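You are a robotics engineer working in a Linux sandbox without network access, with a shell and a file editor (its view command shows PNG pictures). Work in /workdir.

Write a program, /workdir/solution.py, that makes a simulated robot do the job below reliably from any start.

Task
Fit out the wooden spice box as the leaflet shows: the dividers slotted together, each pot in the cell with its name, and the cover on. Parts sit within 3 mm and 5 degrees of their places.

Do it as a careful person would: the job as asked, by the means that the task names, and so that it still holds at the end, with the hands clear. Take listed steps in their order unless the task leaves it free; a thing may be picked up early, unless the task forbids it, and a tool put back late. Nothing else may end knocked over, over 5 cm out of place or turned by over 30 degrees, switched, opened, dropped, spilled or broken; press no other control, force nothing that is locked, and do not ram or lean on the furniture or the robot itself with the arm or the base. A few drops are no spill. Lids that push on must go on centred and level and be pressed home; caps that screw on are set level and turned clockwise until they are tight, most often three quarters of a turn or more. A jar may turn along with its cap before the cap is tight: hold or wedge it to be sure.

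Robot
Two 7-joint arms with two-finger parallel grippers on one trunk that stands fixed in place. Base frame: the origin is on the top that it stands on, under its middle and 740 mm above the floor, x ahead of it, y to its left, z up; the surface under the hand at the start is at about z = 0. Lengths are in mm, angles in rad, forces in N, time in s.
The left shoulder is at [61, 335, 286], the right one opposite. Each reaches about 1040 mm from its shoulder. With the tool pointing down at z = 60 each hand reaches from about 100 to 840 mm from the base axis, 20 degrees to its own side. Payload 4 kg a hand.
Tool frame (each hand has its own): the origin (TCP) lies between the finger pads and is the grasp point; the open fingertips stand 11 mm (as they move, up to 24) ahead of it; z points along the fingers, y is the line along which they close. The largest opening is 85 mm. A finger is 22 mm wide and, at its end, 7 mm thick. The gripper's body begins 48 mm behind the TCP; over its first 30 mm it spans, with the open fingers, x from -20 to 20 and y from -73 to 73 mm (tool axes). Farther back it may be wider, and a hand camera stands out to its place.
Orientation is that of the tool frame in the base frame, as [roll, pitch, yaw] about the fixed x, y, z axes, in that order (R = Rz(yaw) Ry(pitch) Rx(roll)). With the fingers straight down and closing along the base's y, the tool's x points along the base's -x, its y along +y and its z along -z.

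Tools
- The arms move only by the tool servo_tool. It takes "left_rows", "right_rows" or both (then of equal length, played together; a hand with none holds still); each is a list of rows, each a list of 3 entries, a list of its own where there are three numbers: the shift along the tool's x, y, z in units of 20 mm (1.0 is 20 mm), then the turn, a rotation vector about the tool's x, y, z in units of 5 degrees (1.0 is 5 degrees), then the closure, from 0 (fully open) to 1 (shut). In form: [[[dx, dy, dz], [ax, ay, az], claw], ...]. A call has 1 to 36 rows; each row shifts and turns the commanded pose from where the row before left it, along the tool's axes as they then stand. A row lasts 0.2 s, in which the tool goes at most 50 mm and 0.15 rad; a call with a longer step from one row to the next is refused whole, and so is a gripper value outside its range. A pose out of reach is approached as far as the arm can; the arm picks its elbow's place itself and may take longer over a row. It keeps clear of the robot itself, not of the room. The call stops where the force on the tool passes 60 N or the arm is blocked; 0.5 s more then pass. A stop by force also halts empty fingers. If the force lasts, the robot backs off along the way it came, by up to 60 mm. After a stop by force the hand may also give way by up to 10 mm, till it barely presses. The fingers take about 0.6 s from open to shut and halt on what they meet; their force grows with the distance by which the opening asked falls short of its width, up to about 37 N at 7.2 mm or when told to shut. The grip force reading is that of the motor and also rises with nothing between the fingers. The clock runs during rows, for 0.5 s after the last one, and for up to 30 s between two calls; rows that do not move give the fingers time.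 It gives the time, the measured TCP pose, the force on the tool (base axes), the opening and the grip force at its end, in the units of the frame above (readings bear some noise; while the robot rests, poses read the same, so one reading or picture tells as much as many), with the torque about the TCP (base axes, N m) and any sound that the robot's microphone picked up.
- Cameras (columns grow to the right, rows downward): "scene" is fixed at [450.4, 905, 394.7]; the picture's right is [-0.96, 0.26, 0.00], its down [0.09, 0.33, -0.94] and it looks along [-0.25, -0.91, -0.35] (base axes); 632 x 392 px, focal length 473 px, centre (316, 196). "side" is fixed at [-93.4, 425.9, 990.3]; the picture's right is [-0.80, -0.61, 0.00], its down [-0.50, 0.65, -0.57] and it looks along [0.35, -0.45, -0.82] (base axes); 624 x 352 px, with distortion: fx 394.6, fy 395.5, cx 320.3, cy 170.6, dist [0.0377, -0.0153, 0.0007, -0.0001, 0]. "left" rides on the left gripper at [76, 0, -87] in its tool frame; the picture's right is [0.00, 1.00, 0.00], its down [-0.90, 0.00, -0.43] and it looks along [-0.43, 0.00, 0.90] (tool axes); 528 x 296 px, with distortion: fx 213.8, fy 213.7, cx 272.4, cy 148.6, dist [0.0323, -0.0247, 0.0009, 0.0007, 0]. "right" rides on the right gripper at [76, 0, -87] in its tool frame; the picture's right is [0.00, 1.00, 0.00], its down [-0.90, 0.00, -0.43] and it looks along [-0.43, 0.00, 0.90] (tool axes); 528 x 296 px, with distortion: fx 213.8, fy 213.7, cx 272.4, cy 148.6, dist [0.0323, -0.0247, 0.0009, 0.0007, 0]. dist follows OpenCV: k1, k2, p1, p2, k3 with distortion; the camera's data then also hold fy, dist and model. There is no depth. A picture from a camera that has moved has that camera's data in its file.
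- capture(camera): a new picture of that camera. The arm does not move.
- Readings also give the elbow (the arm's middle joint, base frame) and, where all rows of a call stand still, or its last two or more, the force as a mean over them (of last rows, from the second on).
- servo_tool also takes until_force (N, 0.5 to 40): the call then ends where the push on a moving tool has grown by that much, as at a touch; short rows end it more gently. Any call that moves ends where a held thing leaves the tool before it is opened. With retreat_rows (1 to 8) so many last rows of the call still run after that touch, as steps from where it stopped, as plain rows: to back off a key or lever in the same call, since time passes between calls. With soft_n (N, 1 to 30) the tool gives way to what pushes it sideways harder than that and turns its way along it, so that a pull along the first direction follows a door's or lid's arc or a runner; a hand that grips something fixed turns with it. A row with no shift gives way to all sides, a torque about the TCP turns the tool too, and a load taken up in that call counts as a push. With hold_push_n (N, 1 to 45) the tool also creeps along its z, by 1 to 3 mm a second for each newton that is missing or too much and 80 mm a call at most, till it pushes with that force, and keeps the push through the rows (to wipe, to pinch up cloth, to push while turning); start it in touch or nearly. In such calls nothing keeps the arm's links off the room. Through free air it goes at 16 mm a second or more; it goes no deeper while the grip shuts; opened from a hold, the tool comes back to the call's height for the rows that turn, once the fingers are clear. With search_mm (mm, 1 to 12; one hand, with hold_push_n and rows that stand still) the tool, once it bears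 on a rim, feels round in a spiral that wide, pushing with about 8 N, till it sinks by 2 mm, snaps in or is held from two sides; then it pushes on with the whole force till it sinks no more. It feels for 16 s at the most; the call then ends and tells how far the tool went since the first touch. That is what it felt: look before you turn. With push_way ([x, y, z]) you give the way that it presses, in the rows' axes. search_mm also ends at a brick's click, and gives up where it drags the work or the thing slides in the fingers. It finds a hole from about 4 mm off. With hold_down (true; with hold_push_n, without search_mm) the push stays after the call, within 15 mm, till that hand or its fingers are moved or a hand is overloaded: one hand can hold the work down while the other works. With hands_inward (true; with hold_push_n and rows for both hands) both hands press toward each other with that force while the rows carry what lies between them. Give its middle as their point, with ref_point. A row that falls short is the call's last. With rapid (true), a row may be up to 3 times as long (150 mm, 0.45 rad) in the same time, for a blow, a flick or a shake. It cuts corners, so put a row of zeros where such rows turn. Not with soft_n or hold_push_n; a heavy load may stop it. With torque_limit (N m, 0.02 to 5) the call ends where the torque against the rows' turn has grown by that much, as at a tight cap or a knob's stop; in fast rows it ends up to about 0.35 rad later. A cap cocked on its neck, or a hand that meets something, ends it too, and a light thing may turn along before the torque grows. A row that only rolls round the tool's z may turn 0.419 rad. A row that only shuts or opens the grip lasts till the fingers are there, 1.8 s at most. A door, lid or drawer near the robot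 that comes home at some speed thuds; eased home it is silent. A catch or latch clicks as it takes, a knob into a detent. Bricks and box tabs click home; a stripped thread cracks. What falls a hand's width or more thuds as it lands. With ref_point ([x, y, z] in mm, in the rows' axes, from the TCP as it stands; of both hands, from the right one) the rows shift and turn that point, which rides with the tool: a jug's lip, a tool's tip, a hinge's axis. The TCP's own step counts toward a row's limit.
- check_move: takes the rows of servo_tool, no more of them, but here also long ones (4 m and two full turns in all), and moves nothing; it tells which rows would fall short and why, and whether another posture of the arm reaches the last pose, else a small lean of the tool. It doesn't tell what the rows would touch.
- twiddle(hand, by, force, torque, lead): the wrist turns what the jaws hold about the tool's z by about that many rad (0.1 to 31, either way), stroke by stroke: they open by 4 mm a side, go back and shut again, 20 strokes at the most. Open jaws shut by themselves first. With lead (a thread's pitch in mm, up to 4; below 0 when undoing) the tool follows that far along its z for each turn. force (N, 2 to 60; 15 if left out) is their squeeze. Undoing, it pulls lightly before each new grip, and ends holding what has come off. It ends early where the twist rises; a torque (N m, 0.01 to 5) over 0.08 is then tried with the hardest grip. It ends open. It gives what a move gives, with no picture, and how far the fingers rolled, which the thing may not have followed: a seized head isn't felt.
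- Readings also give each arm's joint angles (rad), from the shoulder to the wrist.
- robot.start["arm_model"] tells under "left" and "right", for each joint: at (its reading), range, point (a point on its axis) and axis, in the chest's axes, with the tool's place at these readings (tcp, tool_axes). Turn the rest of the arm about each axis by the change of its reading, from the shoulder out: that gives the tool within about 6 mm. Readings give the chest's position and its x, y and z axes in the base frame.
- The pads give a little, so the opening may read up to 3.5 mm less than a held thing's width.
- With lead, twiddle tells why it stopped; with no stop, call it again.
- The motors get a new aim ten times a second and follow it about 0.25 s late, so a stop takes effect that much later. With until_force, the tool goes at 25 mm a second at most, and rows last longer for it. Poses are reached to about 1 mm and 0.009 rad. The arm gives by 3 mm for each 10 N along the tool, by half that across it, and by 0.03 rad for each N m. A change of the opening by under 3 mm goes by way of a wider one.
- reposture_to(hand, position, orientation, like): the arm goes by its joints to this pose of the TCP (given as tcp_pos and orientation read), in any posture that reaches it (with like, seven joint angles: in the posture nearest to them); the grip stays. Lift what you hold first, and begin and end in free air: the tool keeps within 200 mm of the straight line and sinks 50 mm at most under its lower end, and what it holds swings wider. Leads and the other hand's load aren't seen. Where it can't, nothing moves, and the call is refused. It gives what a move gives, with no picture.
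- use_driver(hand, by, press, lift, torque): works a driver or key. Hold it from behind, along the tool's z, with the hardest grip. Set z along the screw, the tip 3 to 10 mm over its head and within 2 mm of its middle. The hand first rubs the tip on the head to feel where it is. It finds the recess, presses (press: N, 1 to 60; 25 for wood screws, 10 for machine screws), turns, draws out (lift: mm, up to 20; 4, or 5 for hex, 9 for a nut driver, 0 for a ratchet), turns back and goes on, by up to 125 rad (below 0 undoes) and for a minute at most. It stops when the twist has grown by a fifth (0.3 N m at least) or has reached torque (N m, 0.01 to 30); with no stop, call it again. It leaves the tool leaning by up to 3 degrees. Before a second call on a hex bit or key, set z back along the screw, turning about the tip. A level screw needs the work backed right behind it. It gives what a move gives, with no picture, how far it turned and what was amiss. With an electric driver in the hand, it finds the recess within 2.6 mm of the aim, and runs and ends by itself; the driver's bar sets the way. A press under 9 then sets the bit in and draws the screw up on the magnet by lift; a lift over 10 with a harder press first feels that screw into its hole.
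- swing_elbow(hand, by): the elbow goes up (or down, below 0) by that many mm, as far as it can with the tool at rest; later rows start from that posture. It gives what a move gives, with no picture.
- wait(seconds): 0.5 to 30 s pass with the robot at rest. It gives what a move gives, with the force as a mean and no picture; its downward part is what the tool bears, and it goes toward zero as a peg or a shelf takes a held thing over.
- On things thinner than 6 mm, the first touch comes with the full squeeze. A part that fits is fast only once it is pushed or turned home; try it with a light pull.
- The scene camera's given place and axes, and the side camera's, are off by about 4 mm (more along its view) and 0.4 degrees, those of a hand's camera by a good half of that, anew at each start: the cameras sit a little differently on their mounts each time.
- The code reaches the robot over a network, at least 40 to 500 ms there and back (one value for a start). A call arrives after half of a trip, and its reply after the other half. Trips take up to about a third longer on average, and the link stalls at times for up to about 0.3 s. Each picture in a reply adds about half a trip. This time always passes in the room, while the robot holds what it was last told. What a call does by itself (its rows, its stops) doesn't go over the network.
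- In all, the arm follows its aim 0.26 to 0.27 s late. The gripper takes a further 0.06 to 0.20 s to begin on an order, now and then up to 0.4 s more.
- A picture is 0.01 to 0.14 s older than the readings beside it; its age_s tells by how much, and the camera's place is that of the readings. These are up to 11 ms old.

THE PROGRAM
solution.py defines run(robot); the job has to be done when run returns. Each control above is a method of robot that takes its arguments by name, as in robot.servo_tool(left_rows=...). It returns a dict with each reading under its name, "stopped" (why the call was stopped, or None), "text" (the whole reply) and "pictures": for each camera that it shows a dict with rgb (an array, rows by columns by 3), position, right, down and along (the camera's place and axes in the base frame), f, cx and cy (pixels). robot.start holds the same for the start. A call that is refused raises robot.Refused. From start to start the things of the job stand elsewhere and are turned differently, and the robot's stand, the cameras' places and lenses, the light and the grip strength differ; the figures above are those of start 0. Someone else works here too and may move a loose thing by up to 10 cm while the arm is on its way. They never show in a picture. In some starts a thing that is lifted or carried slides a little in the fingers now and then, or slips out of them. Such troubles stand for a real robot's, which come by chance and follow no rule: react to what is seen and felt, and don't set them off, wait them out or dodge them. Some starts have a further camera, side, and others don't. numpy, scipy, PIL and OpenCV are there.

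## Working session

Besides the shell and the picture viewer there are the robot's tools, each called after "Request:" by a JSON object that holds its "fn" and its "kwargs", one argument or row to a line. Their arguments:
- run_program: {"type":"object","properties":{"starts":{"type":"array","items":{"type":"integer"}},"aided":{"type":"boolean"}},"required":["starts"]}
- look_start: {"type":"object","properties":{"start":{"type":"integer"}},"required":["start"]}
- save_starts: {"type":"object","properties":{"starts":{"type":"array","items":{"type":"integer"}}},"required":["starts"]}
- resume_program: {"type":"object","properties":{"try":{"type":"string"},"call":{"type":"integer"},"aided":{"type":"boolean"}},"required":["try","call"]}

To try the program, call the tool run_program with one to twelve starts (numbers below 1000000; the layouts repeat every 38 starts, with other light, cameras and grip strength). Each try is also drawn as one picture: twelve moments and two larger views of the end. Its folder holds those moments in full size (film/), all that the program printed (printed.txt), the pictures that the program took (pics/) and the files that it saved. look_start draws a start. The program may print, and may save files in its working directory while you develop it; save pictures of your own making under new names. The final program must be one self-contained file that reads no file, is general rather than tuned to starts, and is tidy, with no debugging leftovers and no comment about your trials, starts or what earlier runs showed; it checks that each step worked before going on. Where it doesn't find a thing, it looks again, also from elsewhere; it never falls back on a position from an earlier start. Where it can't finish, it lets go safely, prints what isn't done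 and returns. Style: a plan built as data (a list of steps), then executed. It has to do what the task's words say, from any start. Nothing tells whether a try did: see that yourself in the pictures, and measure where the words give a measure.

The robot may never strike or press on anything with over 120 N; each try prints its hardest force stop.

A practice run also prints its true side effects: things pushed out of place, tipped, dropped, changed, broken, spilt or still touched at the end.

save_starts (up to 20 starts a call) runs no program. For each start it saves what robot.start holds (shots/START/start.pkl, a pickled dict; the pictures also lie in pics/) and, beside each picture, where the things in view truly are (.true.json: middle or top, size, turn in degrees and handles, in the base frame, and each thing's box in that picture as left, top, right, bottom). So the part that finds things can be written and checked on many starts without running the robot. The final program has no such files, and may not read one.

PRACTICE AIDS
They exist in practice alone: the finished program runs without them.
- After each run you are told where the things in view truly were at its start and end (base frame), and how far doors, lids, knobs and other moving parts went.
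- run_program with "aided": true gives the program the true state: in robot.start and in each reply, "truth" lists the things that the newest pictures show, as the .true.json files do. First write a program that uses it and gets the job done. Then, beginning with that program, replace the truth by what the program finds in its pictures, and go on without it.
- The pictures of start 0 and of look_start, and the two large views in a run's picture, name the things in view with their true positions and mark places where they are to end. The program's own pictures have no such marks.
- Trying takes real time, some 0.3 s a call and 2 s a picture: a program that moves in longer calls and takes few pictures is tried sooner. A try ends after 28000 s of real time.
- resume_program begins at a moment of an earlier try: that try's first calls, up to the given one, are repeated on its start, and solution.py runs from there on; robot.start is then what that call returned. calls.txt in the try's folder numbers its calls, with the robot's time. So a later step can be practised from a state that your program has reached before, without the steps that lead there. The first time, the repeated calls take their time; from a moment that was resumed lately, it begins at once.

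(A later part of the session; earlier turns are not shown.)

```bash
cd /workdir && sed -n 451,932p src/f_job.py
```

```text
        rolls = np.array([turn(z=-np.arctan2(grip[1, 2], grip[0, 2]) * rolling) for grip in grips])
        for arm in arms or self.arms.values():
            costs = self.costs(arm, name, picks, handling) + 1.0 * (not arm.eye.calibrated)
            costs += 0.3 * np.abs(arm.roll(picks) - arm.roll(arm.pose)) if arm is self.arm else 1.5
            costs += 1.5 * np.abs(grips[:, 1, 1]) * (name == "cover") + 2 * (name in CELLS and arm.side == "left")
            good = np.argsort(costs)[:min(np.isfinite(costs).sum(), 7000 // max(len(goals), 1))]
            for goal in goals if len(good) else ():
                total = costs[good] + self.costs(arm, name, frame @ goal @ rolls[good] @ grips[good], handling)
                best = good[total.argmin()]
                options.append((-total.min(), Choice(arm, grips[best], goal @ rolls[best], handling)))
        return cheapest(options)

    def free_spots(self, name, arm):
        """Level poses on bare table with room for a part, on an arm's own side, some near its base and some far."""
        bare, size = (self.table.map("table", 0) > 0.5).astype(np.uint8), self.things[name].shape.high[0]
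        margin = self.table.cell * cv2.distanceTransform(cv2.medianBlur(bare, 5), cv2.DIST_L2, 3)[::6, ::6].ravel()
        points = np.c_[self.table.places[::6, ::6].reshape(-1, 2), np.full(len(margin), 30)][margin > size + 17]
        room = np.min([solid(points) for solid in self.fixed + [thing.distance for thing in self.others(name)]], 0) - size
        reach = np.linalg.norm((points - arm.shoulder)[:, :2], axis=-1)
        across = -np.sign(arm.shoulder[1]) * points[:, 1]
        costs = (0.3 * np.linalg.norm(points - self.things["box"].middle, axis=-1) + 4 * np.maximum(95 - room, 0)
                 + 3 * np.maximum(across - 100, 0))
        spots, free = [], room > 25
        for wanted in (350, 450, 520, 560, 600, 640):
            if free.any():
                spots.append(points[free][(costs + 3 * np.abs(reach - wanted))[free].argmin()])
                free &= np.linalg.norm(points - spots[-1], axis=-1) > 90
        return [flat(*spot[:2], 0, yaw * DEG) for spot in spots for yaw in range(0, 360, 15)]

    def handiest(self, name, starts, goals, grips, pinch):
        """Those of some poses from which the right hand brings a pot most easily to one of the goals."""
        arm, handling = self.arms["right"], handling_of(name, grips[0], pinch)
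        leaving = np.min([self.costs(arm, name, goal @ grips, handling) for goal in goals], 0)
        grips, leaving = grips[np.isfinite(leaving)], leaving[np.isfinite(leaving)]
        costs = np.array([(self.costs(arm, name, start @ grips, POT) + leaving).min(initial=np.inf)
                          for start in starts])
        return starts[costs < costs.min() + 3]

    def choices_for_pot(self, step, pinch):
        """How a pot gets nearer to going in: it is stood up, or laid so that it can be, or else laid anyhow."""
        name, cell = step.name, self.things["box"].pose @ step.places[0]
        spots = np.array(self.free_spots(name, self.arms["right"]))
        easy, steep, every = (grips_of(name, leans, pinch.shallow) for leans in (EASY_LEANS, STEEP_LEANS, ALL_LEANS))
        if len(spots):
            yield self.choose(name, steep, self.handiest(name, spots, [cell], easy, pinch), pinch)
        if len(spots) and tilt_of(self.things[name].pose) > 15 * DEG:
            yield self.choose(name, steep, spots, pinch)
            lying = spots @ shift(z=POT_RADIUS) @ turn(y=90 * DEG) @ shift(z=-POT_HEIGHT / 2)
            handy = self.handiest(name, lying, spots, steep[np.abs(steep[:, 1, 1]) > 0.99], PINCHES[0])
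            for goals in (handy, lying):
                yield self.choose(name, np.r_[every, end_grips(pinch.shallow)], goals, pinch, rolling=True)

    def choices_for_divider(self, step, pinch):
        """How a lying divider is lifted, at best by the hand that doesn't have to put it in."""
        name, thing = step.name, self.things[step.name]
        slotting = self.things["box"].pose @ step.places[0] @ grips_of(thing.kind, EASY_LEANS)
        givers = [self.partner(arm) for arm in self.arms.values()
                  if np.isfinite(self.costs(arm, name, slotting, DIVIDER)).any()]
        for arms in (givers, None):
            yield self.choose(name, edge_grips(thing.kind), [thing.pose], pinch, arms)

    def choose_drag(self, name):
        """The choice with which shut fingers, set on a divider, draw it to where they get round it; or None."""
        thing, solids, options = self.things[name], self.solids(but=name)[1:], []
        spots = carry(thing.pose, grid(np.linspace(-0.8, 0.8, 5) * thing.shape.high[0], [0], [-7, 0, 7])) + [0, 0, 5]
        touches = np.array([pointing_down(spot, yaw_of(thing.pose) + yaw * DEG, lean * DEG) @ shift(z=-fingertip(0))
                            for spot in spots for yaw, lean in grid(range(0, 360, 45), (0, 15, -15))])
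        lying = flat(*thing.middle[:2], thing.corners[..., 2].min() + 4, yaw_of(thing.pose)) @ turn(x=90 * DEG)
        outline, grips = carry(thing.pose, thing.shape.points) + [0, 0, 5], lying @ edge_grips(thing.kind)
        for arm in self.arms.values():
            starting = self.costs(arm, name, touches, SHUT) + np.abs(carry(inverse(thing.pose), touches[:, :3, 3])[:, 0]) / 30
            good = np.argsort(starting)[:min(np.isfinite(starting).sum(), 30)]
            for yaw, length in grid(np.arange(0, 360, 15) * DEG + yaw_of(thing.pose), (25, 50, 90, 140)) if len(good) else ():
                path = np.linspace(0, length, 8)[:, None] * [np.cos(yaw), np.sin(yaw), 0]
                rooms = np.array([solid(outline + path[:, None]).min(1) for solid in solids])
                if (rooms < np.minimum(rooms[:, :1], 1) - 2).any():
                    continue
                ending = min(self.costs(hand, name, shift(*path[-1]) @ grips, EDGEWISE._replace(opening=46)).min()
                             for hand in self.arms.values())
                total = starting[good] + ending + length / 50 + arm.costs(
                    [shift(*way) @ touches[good] for way in path[1:]], self.obstacles(arm, but=name), 0)
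                options.append((-total.min(), Choice(arm, inverse(thing.pose) @ touches[good[total.argmin()]],
                                                     shift(*path[-1]) @ thing.pose, SHUT)))
        return cheapest(options)

    def choices(self, step):
        """The ways to move a step's part, best first: straight to its place, or else by way of another pose.

        After repeated trouble, the roomier pinches are left out.
        """
        kind = KINDS[step.name]
        for pinch in PINCHES[len(self.failed) // 2 % 4:]:
            if kind in DIVIDER_HALF and pinch.least < 0:
                yield self.choose_drag(step.name)
            yield self.choose(step.name, grips_of(kind, EASY_LEANS, pinch.shallow), step.places, pinch,
                              frame=self.things["box"].pose)
            if kind in DIVIDER_HALF:
                yield from self.choices_for_divider(step, pinch)
            elif kind in CELLS:
                yield from self.choices_for_pot(step, pinch)

    def plan(self, step):
        for choice in filter(None, self.choices(step)):
            return choice
        raise Trouble(f"no hand can move the {step.name}")

    def plan_hand_over(self, step):
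        """The pose in which a divider is best held out to the other hand, that hand's grip, and the place."""
        giver, taker, options = self.arm, self.partner(self.arm), []
        holds, own, other = OFFERS @ inverse(self.grip), hand_balls(giver.gap), hand_balls(TAKING)
        holding = giver.costs([holds, holds @ shift(z=-HOVER)], self.solids(), giver.gap) + 0.01 * OFFERS[:, 2, 3]
        for grip, place in itertools.product(grips_of(KINDS[step.name], (0, -20, 20)), step.places):
            if (cdist(own[:, :3], carry(self.grip @ grip, other[:, :3])) - own[:, 3:] - other[:, 3]).min() > 10:
                takes, goal = OFFERS @ grip, self.things["box"].pose @ place
                apart = (giver.wrist(holds) - taker.wrist(takes)) @ unit(giver.shoulder - taker.shoulder)
                total = (holding + taker.costs([takes, takes @ shift(z=-HOVER)], self.solids(), TAKING)
                         + self.costs(taker, step.name, goal @ grip[None], DIVIDER) + np.where(apart > 300, 0, np.inf))
                options.append((-total.min(), OFFERS[total.argmin()], grip, place))
        if np.isinf(best_of(options or [(-np.inf,)])[0]):
            raise Trouble(f"the {step.name} can't be handed over")
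        return best_of(options)[1:]

    def resting_place(self):
        """Where the held part is best put down the way it was taken: on bare table, or where it came from."""
        taken = Thing(KINDS[self.held], self.origin)
        level = shift(*-taken.middle[:2], -taken.corners[..., 2].min()) @ taken.pose
        arms = self.arms.values() if self.edgewise else [self.arm]
        goals = np.array([taken.pose] + [spot @ level for arm in arms for spot in self.free_spots(self.held, arm)])
        costs = np.zeros(len(goals))
        costs[0] = 20 * (self.held != "cover")
        for arm in arms:
            cost = self.costs(arm, self.held, goals @ inverse(self.grip), self.handling)
            costs += cost if arm is self.arm else np.minimum(cost, 15)
        return goals[costs.argmin()]

    # -- picking up --
    def hover(self, step):
        """Bring a hand to where it sees a step's part and can go straight on to grip it; give grip and goal."""
        thing = self.things[step.name]
        for looks in range(6):
            arm, grip, goal, self.handling = self.plan(step)
            self.tried = thing.pose @ grip
            back = self.tried @ shift(z=-HOVER)
            if looks and arm is self.arm and arm.at(back, 25, 20 * DEG):
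                return grip, goal
            if self.edgewise:
                self.calibrate(self.partner(arm))
            self.calibrate(arm)
            self.arm, arm.opening = arm, self.handling.opening
            self.go(back)
            self.find(step.name, arm.look())
            if arm.at(back) and alike(self.tried, thing.pose @ grip, 3.5, 4 * DEG):
                return grip, goal
        raise Trouble(f"no steady grip on the {step.name} was found")

    def drag(self, name, grip, goal):
        """Press lightly on a divider and draw it along; where it ends up has to be seen afterwards."""
        arm, thing = self.arm, self.things[name]
        way = (goal - thing.pose)[:3, 3] * [1, 1, 0]
        arm.slide(thing.pose @ grip @ shift(z=-NEAR))
        arm.feel(np.r_[0, 0, NEAR + 12, 0, 0, 0], 3)
        arm.step(way, rows=int(np.linalg.norm(way) / 4.5) + 1, hold_push_n=5)
        thing.pose, self.failed = goal, []
        self.lost.append(name)

    def pick_up(self, name, grip):
        arm, thing = self.arm, self.things[name]
        arm.slide(thing.pose @ grip @ shift(z=-NEAR))
        view = arm.look()
        for _ in range(3):
            if self.refine(name, view) < 0.3 or not alike(self.tried, thing.pose @ grip, 12, 12 * DEG):
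                raise Trouble(f"the {name} has moved")
            error = untwist(inverse(view.tool) @ thing.pose @ grip)
            if np.linalg.norm(error[:3]) < 2.2 and np.linalg.norm(error[3:5]) < 3 * DEG:
                break
            if arm.feel(error, 8):
                raise Trouble(f"the fingers met something at the {name}")
            view = arm.look()
        self.origin, self.grip = thing.pose, inverse(view.tool) @ thing.pose
        if self.edgewise:
            self.straddle()
        if self.edgewise or name in CELLS:
            self.grip = shift(y=-carry(self.grip, (thing.shape.low + thing.shape.high) / 2)[1]) @ self.grip
        self.placed.pop(name, None)
        self.take(name)
        if arm.step([0, 0, 30], rows=5, rest=0, until_force=20):
            raise Trouble(f"the {name} doesn't come up freely")

    def straddle(self):
        """Feel down past a lying divider's edges to what it lies on."""
        arm, before = self.arm, self.arm.pose
        arm.send([np.r_[0, 0, 1, 0, 0, 0]] * 12, until_force=4)
        self.grip = inverse(arm.pose) @ before @ self.grip

    def take(self, name):
        arm = self.arm
        self.held, arm.width, arm.load = name, self.handling.width, balls_round(Thing(KINDS[name], self.grip))
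        arm.set_opening(0)

    def hand_over(self, step):
        """Pass a divider that is held by its edges to the other hand, which takes it upright; give its place."""
        giver, taker, thing = self.arm, self.partner(self.arm), self.things[step.name]
        offer, grip, place = self.plan_hand_over(step)
        self.go(offer @ inverse(self.grip))
        thing.pose, taker.opening = giver.pose @ self.grip, TAKING
        self.travel(taker, thing.pose @ grip @ shift(z=-HOVER))
        self.check_hold(self.glance())
        taker.slide(thing.pose @ grip @ shift(z=-NEAR))
        if not taker.feel(untwist(inverse(taker.pose) @ thing.pose @ grip), 5):
            taker.set_opening(0)
        if not taker.holds(DIVIDER.width):
            taker.set_opening(TAKING)
            taker.slide(taker.pose @ shift(z=-HOVER))
            raise Trouble(f"the {taker.side} hand didn't get the {step.name}")
        giver.release(45)
        giver.slide(giver.pose @ shift(z=-HOVER))
        self.arm, self.handling, self.grip = taker, DIVIDER, inverse(grip)
        thing.pose, self.origin = taker.pose @ self.grip, shift(*self.origin[:2, 3], RACK_Z)
        self.take(step.name)
        return place

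    def glance(self):
        """A look by the working hand, with the held part noted where it should be."""
        view = self.arm.look()
        self.things[self.held].pose = view.tool @ self.grip
        return view

    def check_hold(self, view):
        """See how the held part sits in the fingers.

        Its own hand sees a divider edge-on, and a pot mirrors too much for small changes to be believed.
        """
        thing, others, glassy = self.things[self.held], self.others(self.held), self.held in CELLS
        views = [view, self.side_view()] if thing.kind in DIVIDER_HALF else [view]
        axes, before = view.tool @ shift(z=fingertip(self.arm.gap) - 8), thing.pose
        centre, fits = thing.middle, []

        def attempt(slip, freedom, bonus):
            thing.pose = axes @ slip @ inverse(axes) @ before
            share = fit(thing, views, others, freedom, (7, 4, 2.5, 2), axes)
            worth = merit(thing, share, views, others, centre) / 500 if glassy else share
            fits.append((worth + bonus, share, thing.pose))
            return share

        freedom, bonus, enough = (FIXED, 0.42, 0.45) if glassy else (IN_HAND, 0.03, 0.75)
        if attempt(np.eye(4), freedom, bonus) < enough:
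            for x, z, angle in SLIPS:
                attempt(shift(x, 0, z) @ turn(y=angle * DEG), IN_HAND, 0)
        thing.pose = best_of(fits)[2]
        clearness, pose = read_label(self.held, thing.pose, view) if glassy else (0.0, None)
        if clearness > LEGIBLE:
            thing.pose = shift(*(thing.pose - pose)[:3, 3]) @ pose
        elif max(share for _, share, _ in fits) < 0.33:
            raise Trouble(f"the {self.held} sits askew in the fingers")
        self.grip = inverse(view.tool) @ thing.pose

    # -- setting down --
    def line_up(self, place, height, tries=4):
        """Bring the held part to so high over its place in the box, by what the camera shows of both.

        Gives the height reached, or None if the part is too far off to be righted down there.
        """
        arm, thing = self.arm, self.things[self.held]
        foot = [0, 0, thing.shape.low[2]]
        for left in reversed(range(tries)):
            view = self.glance()
            if self.refine("box", view, (3, 2), least=0.6) < 0.25:
                return None
            self.check_hold(view)
            goal = shift(z=height) @ self.things["box"].pose @ place
            rotation = untwist(goal @ inverse(thing.pose))[3:]
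            coarse = 1.5 * DEG if thing.kind in CELLS else 0.62 * GRID_RAD
            rotation = np.round(rotation / GRID_RAD) * GRID_RAD * (np.abs(rotation) > coarse)
            turned = shift(*view.tool[:3, 3]) @ turn(*rotation) @ shift(*-view.tool[:3, 3]) @ thing.pose
            error = carry(goal, foot) - carry(turned, foot)
            if np.linalg.norm(rotation) > 6 * DEG or np.linalg.norm(error[:2]) > 10:
                return None
            if not left or (np.abs(error[:2]).max() < 0.62 * GRID_MM and not rotation.any()):
                return height - error[2]
            arm.step(np.round(error / GRID_MM) * GRID_MM, rotation, rows=1 + int(np.linalg.norm(rotation) / 0.05))

    def lower(self, height, handling):
        """Lower the held part from this height over its place; say whether it got there."""
        arm = self.arm
        arm.step([0, 0, 0], rest=2)
        level, free = arm.pose[2, 3] - height, arm.force
        for gate in handling.gates:
            way = np.round(level + gate - arm.pose[2, 3])
            arm.step([0, 0, way], rows=int(abs(way) / 2) + 1, rest=3)
            if (arm.force - free)[2] > 2.5:
                return False
        if arm.pose[2, 3] - level > 10:
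            way = np.round(level + 3 - arm.pose[2, 3])
            arm.step([0, 0, way], rows=int(-way / 2.5) + 1, rest=0, until_force=handling.press)
        way = int(level - 6 - arm.pose[2, 3])
        arm.step([0, 0, way], rows=max(abs(way), 1), rest=0, until_force=handling.press)
        return arm.pose[2, 3] - level < handling.slack

    def approach(self, place):
        """Carry the held part over its place in the box and down to where it is lined up."""
        arm, name, box = self.arm, self.held, self.things["box"]
        foot = (box.pose @ place)[2, 3] + self.things[name].shape.low[2]

        def over(height):
            return shift(z=height) @ box.pose @ place @ inverse(self.grip)

        for _ in range(4):
            self.tried = over(0)
            self.go(over(SAFE_Z + 15 - foot))
            view = self.glance()
            self.find("box", view)
            if arm.at(over(SAFE_Z + 15 - foot), 20, 6 * DEG):
                self.check_hold(view)
            if arm.at(over(SAFE_Z + 15 - foot), 20, 6 * DEG):
                break
        else:
            raise Trouble(f"the {name} doesn't get over its place")
        arm.slide(over(SAFE_Z - 20 - foot))
        way = untwist(inverse(arm.pose) @ over(HANDLING[KINDS[name]].aim))
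        return not arm.send([way / 10] * 10 + [np.zeros(6)], until_force=6)

    def set_in(self, place):
        """Put the held part in its place in the box; if it meets something, try again a little to the side."""
        arm, handling, close = self.arm, HANDLING[KINDS[self.held]], False
        for x, y in ((0, 0), (0, 0), (0, 0), (0.8, 0), (-0.8, 0), (0, 0.8), (0, -0.8), (1.6, 0), (-1.6, 0)):
            close = close or self.approach(place)
            height = self.line_up(place @ shift(x, y), handling.aim) if close else None
            close, top = height is not None, arm.pose[2, 3]
            if close and self.lower(height, handling):
                self.let_go()
                return
            arm.step([0, 0, np.round(top - arm.pose[2, 3]) if close else 45], rows=4)
        raise Trouble(f"the {self.held} doesn't go in")

    def set_aside(self, goal):
        """Put the held part down outside the box, or where the hand is if it doesn't get there."""
        arm = self.arm
        try:
            self.go(shift(z=SAFE_Z) @ goal @ inverse(self.grip))
            self.check_hold(self.glance())
            arm.slide(shift(z=SAFE_Z - 15) @ goal @ inverse(self.grip))
        except Trouble as trouble:
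            print(trouble)
        height = (arm.pose @ self.grip - goal)[2, 3]
        if not arm.step([0, 0, 15 - height], rows=int(height / 6) + 1 if height < 200 else 34, rest=0, until_force=5):
            arm.step([0, 0, -30], rows=20, rest=0, until_force=5)
        self.let_go()

    def let_go(self):
        arm = self.arm
        self.things[self.held].pose, self.held = arm.pose @ self.grip, None
        arm.release(self.handling.opening)
        arm.follow([arm.pose, arm.pose @ shift(z=-NEAR), shift(z=35) @ arm.pose @ shift(z=-NEAR)], 0.5)

    def sits(self, step):
        """See whether a part is in one of its places, and note it if so; a near thing takes a second look."""
        name, thing, box = step.name, self.things[step.name], self.things["box"]
        place = min(step.places, key=lambda place: np.abs(box.pose @ place - thing.pose)[:3, :3].sum())
        ends, offs = np.array([thing.shape.low, thing.shape.high, thing.shape.high * [1, -1, 1]]) * [1, 1, 0], []
        seen_before = self.placed.pop(name, None) is not None
        for second, strict in enumerate(np.array([0.7, 1.0]) * (1.25 if seen_before else 1)):
            view = (self.look_again(thing.middle, 170) if second or thing.kind in DIVIDER_HALF
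                    else self.look_at(thing.middle, 170) if seen_before else self.arm.look())
            if name != "cover":
                self.find("box", view)
            if thing.kind in DIVIDER_HALF:
                thing.pose = box.pose @ place
                share = fit(thing, [view], self.others(name), IN_GUIDES, axes=thing.pose)
            else:
                share = self.refine(name, view, (6, 4, 2.5, 2))
            if share < 0.4 or name in CELLS and read_label(name, thing.pose, view)[0] < LEGIBLE:
                continue
            offs.append(untwist(inverse(box.pose @ place) @ thing.pose))
            off = twist(np.mean(offs, 0))
            if (np.hypot(*off[:2, 3]) < (4 if name == "cover" else 2.1 * strict)
                    and abs(yaw_of(off)) < 3.2 * DEG * strict and np.abs(carry(off, ends)[:, 2]).max() < 2.5):
                self.placed[name] = place @ off if name in CELLS else place
                return True
        return False

    # -- the steps: each is one try, and says whether the part is in its place after it --
    def install(self, step):
        grip, goal = self.hover(step)
        if self.handling is SHUT:
            self.drag(step.name, grip, goal)
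            return False
        self.pick_up(step.name, grip)
        if self.edgewise:
            goal = self.hand_over(step)
        if not any(np.allclose(goal, place) for place in step.places):
            self.set_aside(goal)
            return False
        self.set_in(goal)
        return self.sits(step)

    def look_over(self, step):
        """Check a part that was put in earlier, and put it right if it has moved."""
        return self.sits(step) if step.name in self.placed else self.install(step)

    # -- when things go wrong --
    def recover(self):
        """Go up, and put down what is still in the hand."""
        arm = self.arm
        arm.step([0, 0, 0], rest=0)
        arm.step([0, 0, np.clip(SAFE_Z + 40 - arm.pose[2, 3], 0, 60)], rows=6)
        if self.held:
            self.set_aside(self.resting_place())

    def note_drop(self):
        """The held part is gone, and is likely to lie under the hand."""
        arm = self.arm
        print(f"the {self.held} is not between the fingers")
        self.things[self.held].pose = shift(*(arm.pose @ self.grip - self.origin)[:2, 3]) @ self.origin
        self.lost.append(self.held)
        self.held = arm.load = arm.width = None
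        arm.opening = self.handling.opening

    def attempt(self, action, *details):
        """Do something, and note what goes wrong; a picture on which the arithmetic fails is trouble like any other."""
        try:
            return action(*details)
        except Dropped:
            self.note_drop()
        except (Trouble, self.robot.Refused, ValueError, IndexError, cv2.error) as trouble:
            print(trouble)
            if isinstance(trouble, Lost):
                self.lost.append(trouble.name)
            elif self.tried is not None:
                self.failed.append(self.tried)

    def try_step(self, step):
        if self.table is None:
            self.survey()
        while self.lost:
            self.seek(self.lost.pop())
        return step.action(self, step)

    def carry_out(self, step, tries=15):
        """Do a step, starting afresh after trouble; say whether it is done."""
        self.tried, self.failed = None, []
        for count in range(1, tries + 1):
            if not self.held and self.attempt(self.try_step, step):
                return True
            self.attempt(self.recover)
            if count % 3 == 0 and self.table and step.name not in self.lost:
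                self.lost.append(step.name)
        return False

    def stand_clear(self):
        for arm in (self.partner(self.arm), self.arm):
            self.attempt(self.park, arm)


# ---------------------------------------------------------------------------------------------
# The plan: the parts in the leaflet's order, each with its possible poses in the box's frame
# ---------------------------------------------------------------------------------------------
class Step(namedtuple("Step", "action name places")):
    def __str__(self):
        return f"{self.action.__name__.replace('_', ' ')} the {self.name}"


def either_way(x, y, z, yaw):
    return [flat(x, y, z, yaw), flat(x, y, z, yaw + np.pi)]


PLAN = [Step(Job.install, "long divider", either_way(0, 0, SLOT_Z, 0)),
        Step(Job.install, "left divider", either_way(-CROSSING, 0, SLOT_Z, np.pi / 2)),
        Step(Job.install, "right divider", either_way(CROSSING, 0, SLOT_Z, np.pi / 2)),
        *[Step(Job.install, name, [shift(*cell, FLOOR_Z)]) for name, cell in CELLS.items()],
        *[Step(Job.look_over, name, [shift(*cell, FLOOR_Z)]) for name, cell in CELLS.items()],
        Step(Job.install, "cover", either_way(0, 0, SHOULDER_Z, 0))]


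def run(robot):
    job = Job(robot)
    job.rise()
    undone = list(PLAN)
    while undone and job.carry_out(undone[0]):
        print("Done:", undone.pop(0))
    job.stand_clear()
    for step in undone:
        print("Not done:", step)
```

```bash
cd /workdir && cat src/e_arm.py; cat src/dev_rec.py src/dev_drop.txt
```

```text
# ---------------------------------------------------------------------------------------------
# Room to move: solids measured against a hand made of balls
# ---------------------------------------------------------------------------------------------
def capsule(start, end, radius):
    """The distance function of a rod with round ends."""
    start, along = np.array(start, float), np.subtract(end, start)

    def distance(points):
        share = np.clip((points - start) @ along / (along @ along), 0, 1)
        return np.linalg.norm(points - start - share[..., None] * along, axis=-1) - radius
    return distance


def wall(normal, offset):
    return lambda points: offset - points @ np.array(normal, float)


def hand_balls(gap):
    """Fingers, links, body, camera and wrist as rows of x, y, z, radius, margins included."""
    tip = fingertip(gap)
    balls = [(x, side * (gap / 2 + r), tip - back, r)
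             for side in (-1, 1) for x in (-7.5, 0, 7.5)
             for back, r in ((4, 4), (10, 4.5), (17, 5.5), (25, 7), (34, 9))]
    balls += [(0, side * (gap / 2 + out), z, 24)
              for side in (-1, 1) for out, z in ((10, -42), (14, -60), (0, -75))]
    balls += [(0, 0, -70, 26), (0, 0, -105, 48), (0, 0, -145, 58), (0, 0, -200, 56),
              (0, 0, -255, 56), (0, 0, -310, 64)]
    balls += [(84, 0, -100, 34), (55, 0, -125, 34), (-45, 0, -130, 32),
              (55, -25, -175, 34), (55, 25, -175, 34)]
    return np.array(balls, float)


# ---------------------------------------------------------------------------------------------
# An arm
# ---------------------------------------------------------------------------------------------
OPEN = 85.0
ROW_MM, ROW_RAD, MAX_ROWS = 45.0, 0.14, 34
GRID_MM, GRID_RAD = 1.0, 0.5 * DEG              # the finest steps that the arm takes
SAFE_Z = 85.0                                   # nothing loose on the table is higher
HIGH_Z = 330.0                                  # from here up, an arm may change its posture
CAMERA_AT = np.array([76.0, 0.0, -87.0])
HOMES = {"left": pointing_down((300, 100, 430), 90 * DEG), "right": pointing_down((350, -524, 430), 90 * DEG)}


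class Arm:
    def __init__(self, robot, side):
        self.robot, self.side = robot, side
        self.reading = robot.start
        self.opening = OPEN
        self.load = self.width = None           # balls round what is held, in the tool frame, and how wide it is
        self.eye = Eye()
        model = robot.start["arm_model"][side]
        points = np.vstack([model["point"], model["tcp"]]) + robot.start["chest position"]
        self.shoulder = np.r_[points[0, :2], points[1, 2]]
        links = np.diff(points[[1, 3, 5, 7]], axis=0)
        self.upper, self.fore, self.hand = np.linalg.norm(links, axis=1)
        self.signs = np.ones(7)
        self.signs[::2] = np.sign((np.array(model["axis"])[::2] * np.vstack([[0, 0, 1], links])).sum(1))

    # -- readings --
    @property
    def pose(self):
        pose = shift(*self.reading[self.side + "_tcp_pos"])
        pose[:3, :3] = Rotation.from_euler("xyz", self.reading[self.side + "_orientation"]).as_matrix()
        return pose

    @property
    def gap(self):
        return self.reading[self.side + "_finger_gap"]

    @property
    def force(self):
        return np.array(self.reading[self.side + "_ft_force"])

    @property
    def angles(self):
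        return np.array(self.reading[self.side + "_joint angles"])

    @property
    def wound(self):
        """Whether the shoulder or the wrist has turned over, or the roll is at its end."""
        return min(self.angles[[1, 5]]) < -0.3 or (np.abs(self.angles[[2, 4, 6]]) > [1.25, 1.9, 2.98]).any()

    def holds(self, width):
        return 0.4 < self.gap / width < 1.8

    def solids(self, pose=None, margin=0):
        """This arm, as it stands or at a pose, as something that the other one has to keep away from."""
        elbow = self.reading[self.side + "_elbow"] if pose is None else self.elbow(self.wrist(pose))
        pose = self.pose if pose is None else pose
        return [capsule(start, end, radius + margin) for start, end, radius in (
            (self.shoulder, elbow, 65), (elbow, self.wrist(pose), 65), (self.wrist(pose), carry(pose, [0, 0, -40]), 80),
            (carry(pose, CAMERA_AT), carry(pose, [0, 0, -150]), 45))]

    # -- kinematics, with the elbow up --
    def wrist(self, pose):
        return pose[..., :3, 3] - self.hand * pose[..., :3, 2]

    def bearing(self, point):
        return np.arctan2(point[..., 1] - self.shoulder[1], point[..., 0] - self.shoulder[0])

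    def bend(self, wrist):
        """Shoulder and elbow angles that bring the wrist to these points."""
        out = wrist - self.shoulder
        span = np.linalg.norm(out, axis=-1)
        elbow = np.arccos(np.clip((span ** 2 - self.upper ** 2 - self.fore ** 2)
                                  / (2 * self.upper * self.fore), -1, 1))
        lift = np.arccos(out[..., 2] / span) - np.arctan2(self.fore * np.sin(elbow),
                                                          self.upper + self.fore * np.cos(elbow))
        return lift, elbow

    def elbow(self, wrist):
        lift = self.bend(wrist)[0][..., None]
        outward = unit((wrist - self.shoulder) * [1, 1, 0])
        return self.shoulder + self.upper * (np.sin(lift) * outward + np.cos(lift) * [0, 0, 1])

    def wrist_angles(self, poses):
        """The forearm's turn, the fold between it and the tool, and the tool's roll."""
        wrist = self.wrist(poses)
        ahead, aside = unit(wrist - self.elbow(wrist)), unit(np.cross([0, 0, 1], wrist - self.shoulder))
        rest = np.stack([np.cross(aside, ahead), aside, ahead], -2) @ poses[..., :3, :3]
        return (np.arctan2(rest[..., 1, 2], rest[..., 0, 2]), np.arccos(np.clip(rest[..., 2, 2], -1, 1)),
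                np.arctan2(-rest[..., 2, 1], rest[..., 2, 0]))

    def roll(self, poses):
        """The tool's roll from the middle of its range, counted as a turn about the upward vertical."""
        return -self.wrist_angles(poses)[2]

    def joints(self, pose):
        wrist = self.wrist(pose)
        lift, elbow = self.bend(wrist)
        return self.signs * [self.bearing(wrist), lift, 0, elbow, *self.wrist_angles(pose)]

    def reaches(self, poses, spare=0.0):
        """Which of these poses keep the joints short of their ends and the wrist bent, with so much to spare."""
        wrist = self.wrist(poses)
        elbow, (forearm, fold, roll) = self.bend(wrist)[1], self.wrist_angles(poses)
        return ((elbow > 0.35 + spare) & (elbow < 2.5 - spare / 3) & (fold > 0.2 + spare / 2) & (fold < 1.98 - spare)
                & (np.abs(self.bearing(wrist)) < 2.0 - spare) & (np.abs(forearm) < 1.7 - 2 * spare)
                & (np.abs(roll) < 2.95 - 2.5 * spare))

    @property
    def balls(self):
        return np.vstack([hand_balls(self.gap), self.load]) if self.width else hand_balls(self.gap)

    def room(self, poses, solids, balls):
        """The least clearance from the solids of these balls and the forearm at each pose."""
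        centres = np.einsum("nij,kj->nki", poses[:, :3, :3], balls[:, :3]) + poses[:, None, :3, 3]
        wrist = self.wrist(poses)
        forearm = [wrist + share * (self.elbow(wrist) - wrist) for share in (0.3, 0.65, 1.0)]
        centres = np.concatenate([centres, np.stack(forearm, 1)], 1)
        radii = np.r_[balls[:, 3], 60, 60, 70]
        return np.min([(solid(centres) - radii).min(1) for solid in solids], axis=0)

    def costs(self, stations, solids, gap, least=0.0):
        """How awkward it is to pass each column of these poses; infinite without the least room."""
        costs = np.full(len(stations[0]), np.inf)
        able = np.all([self.reaches(poses, 0.12) for poses in stations], 0)
        room = np.full(len(costs), np.inf)
        for poses in stations:
            if able.any():
                room[able] = np.minimum(room[able], self.room(poses[able], solids, hand_balls(gap)))
                able &= room > least
        poses = stations[0][able]
        lean, elbow = np.arccos(np.clip(-poses[:, 2, 2], -1, 1)), self.bend(self.wrist(poses))[1]
        _, fold, roll = self.wrist_angles(poses)
        costs[able] = (8 * lean + 0.1 * roll ** 2 + np.interp(room[able], [-10, 0, 10], [20, 1.5, 0])
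                       + 3 * np.maximum(np.abs(elbow - 1.5) - 0.7, 0) + 3 * np.maximum(0.45 - fold, 0))
        return costs

    # -- paths --
    def sweep(self, start, end, round_base):
        """Poses from start to end, straight or round the arm's base, turning the way the wrist can."""
        ends = []
        for pose in (start, end):
            wrist, (yaw, swing) = self.wrist(pose), yaw_and_swing(pose)
            bearing = self.bearing(wrist)
            place = [bearing, np.hypot(*(wrist - self.shoulder)[:2]), pose[2, 3]] if round_base else pose[:3, 3]
            rough = bearing + np.pi + self.roll(pose)
            ends.append(np.r_[place, rough + wrap(yaw - rough), swing])
        poses = []
        for state in np.linspace(*ends, 25):
            pose = flat(*state[:4]) @ DOWN @ turn(*state[4:])
            if round_base:
                pose[:2, 3] = (self.shoulder[:2] + self.hand * pose[:2, 2]
                               + state[1] * np.array([np.cos(state[0]), np.sin(state[0])]))
            poses.append(pose)
        return poses

    def route(self, start, end, solids):
        """The lowest clear path between two poses that passes over all loose things, or None."""
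        balls = self.balls
        ends = self.room(np.array([start, end]), solids, balls)
        lowest = np.array([(carry(pose, balls[:, :3])[:, 2] - balls[:, 3]).min() for pose in (start, end)])
        for height in SAFE_Z + np.array([0, 30, 70, 120, 180, 250]):
            rise, fall = np.maximum(height - lowest, 0)
            for round_base in (False, True):
                poses = np.array([shift(z=z) @ start for z in np.linspace(0, rise, 8)]
                                 + self.sweep(shift(z=rise) @ start, shift(z=fall) @ end, round_base)
                                 + [shift(z=z) @ end for z in np.linspace(fall, 0, 8)])
                away = np.linalg.norm(poses[:, None, :3, 3] - [start[:3, 3], end[:3, 3]], axis=-1)
                needed = np.minimum(12, (ends - 1 + 0.15 * np.maximum(away - 40, 0)).min(1))
                if (self.room(poses, solids, balls) >= needed).all() and self.reaches(poses[away.min(1) > 25]).all():
                    return poses
        return None

    def detour(self, start, end, solids):
        """A clear path by way of a pose in free air, or None."""
        rng = np.random.default_rng(0)
        choices = self.sweep(start, end, True)[::12] + [pointing_down(pose[:3, 3], heading(pose)) for pose in (start, end)]
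        for spread, near in zip(np.linspace(20, 200, 100), itertools.cycle(choices)):
            via = shift(*rng.normal(0, spread, 2), max(190 - near[2, 3], 0) + rng.uniform(0, 80)) @ near
            if self.costs([via[None]], solids, self.gap)[0] < np.inf:
                legs = self.route(start, via, solids), self.route(via, end, solids)
                if legs[0] is not None and legs[1] is not None:
                    return np.concatenate(legs)
        return None

    # -- moves --
    def rows(self, steps):
        claw = float(np.clip(1 - self.opening / OPEN, 0, 1))
        return [[(step[:3] / 20).tolist(), (step[3:] / (5 * DEG)).tolist(), claw] for step in steps]

    def send(self, steps, **options):
        """Play steps given in the tool's axes; return why the call was stopped, if it was."""
        self.reading = self.robot.servo_tool(**{self.side + "_rows": self.rows(steps)}, **options)
        if self.width and not self.holds(self.width):
            raise Dropped
        return self.reading["stopped"]

    @staticmethod
    def paced(poses, speed):
        """Steps along the poses that keep within a row's limits and start and end gently."""
        parts = np.array([untwist(inverse(a) @ b) for a, b in zip(poses, poses[1:])])
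        effort = np.r_[0, np.cumsum(1e-9 + np.maximum(np.linalg.norm(parts[:, :3], axis=1) / ROW_MM,
                                                      np.linalg.norm(parts[:, 3:], axis=1) / ROW_RAD))]
        count = int(np.ceil(effort[-1] / speed)) + 1
        pace = np.minimum(np.minimum(np.arange(count), np.arange(count)[::-1]) + 1, 2)
        marks = [poses[0]]
        for at in np.cumsum(pace) / pace.sum() * effort[-1]:
            k = min(np.searchsorted(effort, at) - 1, len(parts) - 1)
            marks.append(poses[k] @ twist(parts[k] * (at - effort[k]) / (effort[k + 1] - effort[k])))
        return [untwist(inverse(a) @ b) for a, b in zip(marks, marks[1:])]

    def follow(self, poses, speed=1.0):
        steps = self.paced(poses, speed) + [np.zeros(6)]
        for first in range(0, len(steps), MAX_ROWS):
            stopped = self.send(steps[first:first + MAX_ROWS])
            if stopped:
                raise Trouble(f"the {self.side} arm was stopped: {stopped}")

    def at(self, pose, mm=8.0, angle=2.5 * DEG):
        return alike(pose, self.pose, mm, angle)

    def go(self, pose, solids):
        """Travel through free air to a pose, and see that the arm gets there in its usual posture."""
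        for attempt in range(3):
            if self.pose[2, 3] > HIGH_Z and abs(self.angles[2]) > 0.3:
                self.straighten(self.pose)
            poses = self.route(self.pose, pose, solids)
            if poses is None:
                poses = self.detour(self.pose, pose, solids)
            if poses is None:
                raise Trouble(f"the {self.side} arm has no clear way")
            self.follow(poses, 0.8 if self.width else 1.0)
            sag = self.elbow(self.wrist(self.pose))[2] - self.reading[self.side + "_elbow"][2]
            if sag > 45 and self.angles[1] > 0:
                self.reading = self.robot.swing_elbow(hand=self.side, by=float(sag))
            if self.at(pose) and (attempt or not self.wound):
                return
            if self.wound:
                self.go_home()
        raise Trouble(f"the {self.side} arm fell short")

    def go_home(self):
        """From any posture: straight up, in toward the shoulder, and by the joints to the arm's home."""
        start = self.pose
        raised = shift(z=max(HIGH_Z - start[2, 3], 0)) @ start
        out = raised[:2, 3] - self.shoulder[:2]
        self.follow([start, raised, shift(*-unit(out) * max(np.hypot(*out) - 350, 0), 380 - raised[2, 3]) @ raised])
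        self.straighten(HOMES[self.side])

    def slide(self, pose, speed=0.6):
        """Go straight to a nearby pose."""
        self.follow([self.pose, pose], speed)

    def step(self, way, rotation=(0, 0, 0), rows=1, rest=1, **options):
        """Shift and turn the tool, along the base's axes, in equal rows; then stand still for some."""
        into = self.pose[:3, :3].T
        return self.send([np.r_[into @ way, into @ rotation] / rows] * rows + [np.zeros(6)] * rest, **options)

    def feel(self, way, force):
        """Go gently by a shift and a turn in the tool's axes; say whether something was met."""
        rows = min(int(np.linalg.norm(way[:3]) / 4) + 1, MAX_ROWS)
        return bool(self.send([way / rows] * rows + [np.zeros(6)], until_force=force))

    def straighten(self, pose):
        """Go by the joints to a pose in free air, with the elbow up and the wrist unwound."""
        self.reading = self.robot.reposture_to(
            hand=self.side, position=pose[:3, 3].tolist(), like=self.joints(pose).tolist(),
            orientation=Rotation.from_matrix(pose[:3, :3]).as_euler("xyz").tolist())

    def set_opening(self, opening):
        self.opening = opening
        self.send([np.zeros(6)])

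    def release(self, opening):
        self.load = self.width = None
        self.set_opening(opening)

    def look(self):
        return View(self.robot.capture(camera=self.side)["pictures"][self.side], self.eye, self.pose, self.gap)




# ======================= development only =======================
import pickle, sys, time, traceback
np.set_printoptions(precision=1, suppress=True, linewidth=200)
_TR = None
REPLAY = None
_JOB = None
def _t(*a):
    if _TR is not None:
        print(*a, file=_TR, flush=True)
def _six(P):
    u = untwist(P); return np.r_[u[:3], u[3:] / DEG]
def _pv(P):
    return np.r_[P[:3, 3], yaw_of(P) / DEG, tilt_of(P) / DEG]
class Rec:
    def __init__(s, robot, out):
        s.robot, s.start, s.Refused, s.n, s.clock, s.out = robot, robot.start, robot.Refused, 0, 0, out
        if REPLAY: s.old = open(REPLAY[0], 'rb'); s.start = pickle.load(s.old)[2]
        if out: pickle.dump(('start', {}, s.start, None), out)
    def __getattr__(s, name):
        def call(**k):
            s.n += 1
            try:
                if REPLAY and s.n <= REPLAY[1]:
                    o = pickle.load(s.old); r = o[2]
                    if o[0] != name or o[1].keys() != k.keys(): raise SystemExit('replay differs at %d' % s.n)
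                    if isinstance(r, str): raise s.Refused(r)
                else:
                    r = getattr(s.robot, name)(**k)
            except s.Refused as e:
                _t('#%d' % s.n, name, 'REFUSED', e)
                if s.out: pickle.dump((name, k, str(e), None), s.out)
                raise
            j = _JOB
            who = [f.name for f in traceback.extract_stack()[:-1] if f.name not in ('w', 'call', 'send', 'follow', 'look', 'dsend', 'attempt')][-3:]
            snap = dict(things={n: (t.kind, t.pose.copy()) for n, t in j.things.items()}, held=j.held, grip=j.grip, who=who,
                        placed=dict(j.placed), corr={a: j.arms[a].eye.correction for a in j.arms}) if name == 'capture' else None
            if s.out: pickle.dump((name, k, r, snap), s.out); s.out.flush()
            s.clock = r.get('clock', s.clock)
            side = k.get('hand') or k.get('camera') or ('left' if 'left_rows' in k else 'right')
            if name == 'capture':
                _t('#%d %.0fs PIC %s %s' % (s.n, s.clock, side, '>'.join(who)))
            else:
                rows = k.get(side + '_rows', [])
                _t('#%d %.0fs %s %s[%d]' % (s.n, s.clock, '>'.join(who), side[0], len(rows)), np.array(r[side + '_tcp_pos']), 'F', np.array(r[side + '_ft_force']),
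                   'gap %.1f' % r[side + '_finger_gap'], 'J', np.array(r[side + '_joint angles']), ('STOP ' + str(r['stopped'])) if r['stopped'] else '',
                   ' '.join(l for l in r['text'].split('\n') if 'sound' in l.lower() or 'heard' in l.lower()))
            return r
        return call
def _wrap(cls, name, show):
    f = getattr(cls, name)
    def w(s, *a, **k):
        t0 = time.process_time()
        try:
            r = f(s, *a, **k)
        except Trouble as e:
            _t('   !', name, type(e).__name__, e); raise
        _t('   ', name, show(s, r, *a), '(%.1fs)' % (time.process_time() - t0)); return r
    setattr(cls, name, w)
_wrap(Scene, 'refine', lambda s, r, n, *a: '%s %.2f %s' % (n, r, _pv(s.things[n].pose)))
_wrap(Scene, 'locate', lambda s, r, n, *a: '%s %s' % (n, _pv(s.things[n].pose)))
_cal = Scene.calibrate
def calibrate(s, arm):
    was = arm.eye.calibrated; _cal(s, arm)
    if not was: _t('    calibrated', arm.side, _six(arm.eye.correction))
Scene.calibrate = calibrate
_wrap(Scene, 'survey', lambda s, r: ''.join('\n        %s %s' % (n, _pv(t.pose)) for n, t in s.things.items()))
_wrap(Scene, 'search', lambda s, r, n, p: '%s at %s %s %s' % (n, p, r, _pv(s.things[n].pose)))
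_wrap(Job, 'hand_over', lambda s, r, st: 'done')
_wrap(Job, 'check_hold', lambda s, r, v: 'grip %s' % _six(s.grip @ DOWN))
_wrap(Scene, 'side_view', lambda s, r: 'own' if r.eye is s.partner(s.arm).eye else _six(r.eye.correction))
_wrap(Job, 'line_up', lambda s, r, p, *a: 'height %s err %s' % (r if r is None else round(r, 1), _six(inverse(s.things['box'].pose @ p) @ s.things[s.held].pose)))
_wrap(Job, 'lower', lambda s, r, *a: r)
_wrap(Job, "plan", lambda s, r, st: "%s %s open %.0f least %.0f tool %s lean %.0f" % (st.name, r[0].side, r[3].opening, r[3].least, (s.things[st.name].pose @ r[1])[:3, 3], np.degrees(np.arccos(np.clip(-(s.things[st.name].pose @ r[1])[2, 2], -1, 1)))))
_wrap(Job, 'sits', lambda s, r, st: '%s %s %s' % (st.name, r, min((_six(inverse(s.things['box'].pose @ p) @ s.things[st.name].pose) for p in st.places), key=np.linalg.norm)))
_print = print
def print(*a, **k):
    _print(*a, **k)
    if a and isinstance(a[0], (ValueError, IndexError, cv2.error)) and 'file' not in k: _print('BUG', traceback.format_exc())
    if 'file' not in k and _TR is not sys.stdout: _t('>>>', *a)
_init = Job.__init__
def _newinit(s, robot):
    global _JOB
    _JOB = s; _init(s, robot)
Job.__init__ = _newinit
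_run = run
def run(robot, record=True):
    global _TR
    _TR = open('trace.txt', 'w') if record else sys.stdout
    rec = Rec(robot, open('rec.pkl', 'wb') if record else None)
    try:
        _run(rec)
    except Exception:
        _t(traceback.format_exc()); raise
    print('clock %.0f calls %d cpu %.0f' % (rec.clock, rec.n, time.process_time()))

_DROPS = None; _ARMED = None
_approach = Job.approach
def approach(s, place):
    global _DROPS, _ARMED
    if _DROPS is None:
        rng = np.random.default_rng(int(abs(s.robot.start['left_tcp_pos'][0]) * 1000 + abs(s.things['box'].pose[0, 3])) + SALT)
        _DROPS = {n: rng.uniform(0.1, 1.15) for n in KINDS if rng.uniform() < (PDIV if 'div' in n else PPOT if n in CELLS else PCOV)}
    _ARMED = _DROPS.pop(s.held, None)
    return _approach(s, place)
Job.approach = approach
_send = Arm.send
def dsend(a, steps, **o):
    global _ARMED
    if _ARMED is None or not a.width or len(steps) < 3: return _send(a, steps, **o)
    if _ARMED > 1:
        _ARMED = (_ARMED - 1) * 6; return _send(a, steps, **o)
    k = int(_ARMED * len(steps)); _ARMED = None; w, a.width = a.width, None
    rows = a.rows(steps[:k]); a.opening = w + 14; rows += a.rows((list(steps[k:]) + [np.zeros(6)] * 3)[:3]); a.opening = 0
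    a.robot.servo_tool(**{a.side + '_rows': rows[:36]}); a.width = w
    print('TEST DROP', _JOB.held)
    return _send(a, [np.zeros(6)] * 5)
Arm.send = dsend
```

```bash
cd /workdir && cat tools/rl.py tools/p28.py tools/ed.py tools/sm.sh tools/dryv.sh; ls tools
```

```text
"""helpers for recorded runs"""
from lib import *
import glob,os
class Run:
    def __init__(s,name):
        s.dir=glob.glob(f'/workdir/runs/{name}')[0]; s.calls=[]
        with open(s.dir+'/rec.pkl','rb') as f:
            while True:
                try: s.calls.append(pickle.load(f))
                except (EOFError,pickle.UnpicklingError): break
        s.start=s.calls[0][2]; s.eyes={'left':Eye(),'right':Eye()}; s.views={}; s.last={}
        last={'left':s.start,'right':s.start}
        for n,(name,k,r,snap) in enumerate(s.calls):
            if name=='capture':
                side=k['camera']; rd=last[side]; P=shift(*rd[side+'_tcp_pos']); P[:3,:3]=Rotation.from_euler('xyz',rd[side+'_orientation']).as_matrix()
                s.last[n]=(side,P,rd[side+'_finger_gap'])
            elif n and not isinstance(r,str):
                last[k.get('hand') or ('left' if 'left_rows' in k else 'right')]=r
        s.pics=sorted(s.last)
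    def view(s,n):
        for m in s.pics:
            if m<=n and m not in s.views:
                side,P,gap=s.last[m]; pic=s.calls[m][2]['pictures'][side]
                v=View(pic,s.eyes[side],P,gap); v.raw=pic['rgb']; v.side=side; v.n=m; s.views[m]=v
        v=s.views[n]; v.eye.correction=s.calls[n][3]['corr'][v.side]; return v
    def snap(s,n): return s.calls[n][3]
    def things(s,n): return {k:Thing(kind,P@shift(z=-12.8*(kind in DIVIDER_HALF and os.path.basename(s.dir)<'020'))) for k,(kind,P) in s.calls[n][3]['things'].items()}
    def after(s,n): return s.things(min([m for m in s.pics if m>n] or [n]))
    def truth(s,n):
        t=s.calls[n][2].get('truth',[]); return t.get('things',[]) if isinstance(t,dict) else t
def mosaic(ims,cols=2,path='/workdir/tmp/o.png'):
    h=max(i.shape[0] for i in ims); w=max(i.shape[1] for i in ims)
    ims=[np.pad(i,[[0,h-i.shape[0]],[0,w-i.shape[1]],[0,0]]) for i in ims]
    while len(ims)%cols: ims.append(ims[0]*0)
    cv2.imwrite(path,np.vstack([np.hstack(ims[i:i+cols]) for i in range(0,len(ims),cols)]))
from rl import *
import types,time,sys
def job(run,n):
    R=Run(run); J=Job(types.SimpleNamespace(start=R.start)); J.things=R.after(n); J.placed=R.snap(n)['placed']
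    ns=[m for m in R.pics if R.snap(m)['who'][-1]=='look_out'][:5]; V=[R.view(m) for m in ns]
    keep=J.things; J.things={}; J.take_stock_of_pots=lambda *a:None; J.take_stock(V); J.things=keep
    for a in J.arms.values(): a.eye.calibrated=True; a.reading=R.calls[n-1][2]
    return J
if __name__=='__main__':
  for run,n,name in (('024_start5',95,'left divider'),('024_start24',254,'salt')):
    J=job(run,n); st=[s for s in PLAN if s.name==name][0]
    for k in (0,2,4):
        J.failed=[np.eye(4)*1e3]*k; t=time.time(); c=J.plan(st); T=J.things[name].pose@c.grip
        print(name,c.arm.side,c.handling,T[:3,3],T[:3,2],T[:3,1],'room',c.arm.room(T[None],J.obstacles(c.arm,name),hand_balls(c.handling.opening)),'goal',c.goal[:3,3],'%.1fs'%(time.time()-t))
"""edit helper: rep(file, old, new) / between(file, start, end, new)"""
def rep(f,old,new,n=1):
    p='/workdir/src/'+f; s=open(p).read(); assert s.count(old)>=1,('missing',old); assert n is None or s.count(old)==n,('count',s.count(old),old)
    open(p,'w').write(s.replace(old,new))
def between(f,start,end,new):
    p='/workdir/src/'+f; s=open(p).read(); assert s.count(start)==1,('start',s.count(start),start); i=s.index(start); j=s.index(end,i+1) if end else len(s)
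    open(p,'w').write(s[:i]+new+s[j:])
# sm.sh RUN FROM_PATTERN [LINES] : summary of the decisions
cd /workdir; grep -E "plan |>>>|search |hand_over [dT]|drag>step|straddle|take>|set_aside>step|line_up (h|[0-9])|lower [TF]|check_hold g" runs/$1/trace.txt | sed -E 's/ J \[[^]]*\]//; s/  +/ /g; s/\([0-9.]+s\)//; s/STOP.*/STOP/; s/ F \[[^]]*\]//' | sed -n "/$2/,\$p" | head -${3:-60} | cut -c1-${W:-130}
cd /workdir/tools; export OMP_NUM_THREADS=1; o=${1:-0}; (python3 -W ignore dry.py $(seq $o 2 $((o+37))) > ../tmp/d0.txt 2>&1 & python3 -W ignore dry.py $(seq $((o+1)) 2 $((o+37))) > ../tmp/d1.txt 2>&1; wait)
cat ../tmp/d0.txt ../tmp/d1.txt | grep -v '^[0-9]* OK' | sort | uniq -c | cut -c1-200; echo OK: $(cat ../tmp/d?.txt | grep -c '^[0-9]* OK')
acc.py
at.sh
bx.py
bx2.py
c1.py
c2.py
dbg1.py
dl.py
dry.py
dry2.py
dry3.py
dryall.sh
dryv.sh
dv.py
e2.py
e3.py
ed.py
ev.sh
f1.py
f2.py
f3.py
f4.py
f5.py
f6.py
g1.py
g2.py
g3.py
g4.py
g5.py
g6.py
g7.py
g8.py
h1.py
id1.py
kin0.py
l1.py
l2.py
l3.py
l4.py
l5.py
lib.py
m1.py
m2.py
m3.py
m4.py
m5.py
mk.py
p1.py
p2.py
p27.py
p28.py
p29.py
p30.py
p31.py
pl.py
pv.py
q.py
rl.py
s1.py
s2.py
sheet.py
sk.py
sk2.py
sm.sh
smoke.py
t1.py
tab.py
tab.txt
tab2.py
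tn.py
tr.sh
truth.py
v0.py
w1.py
xlib.py
```

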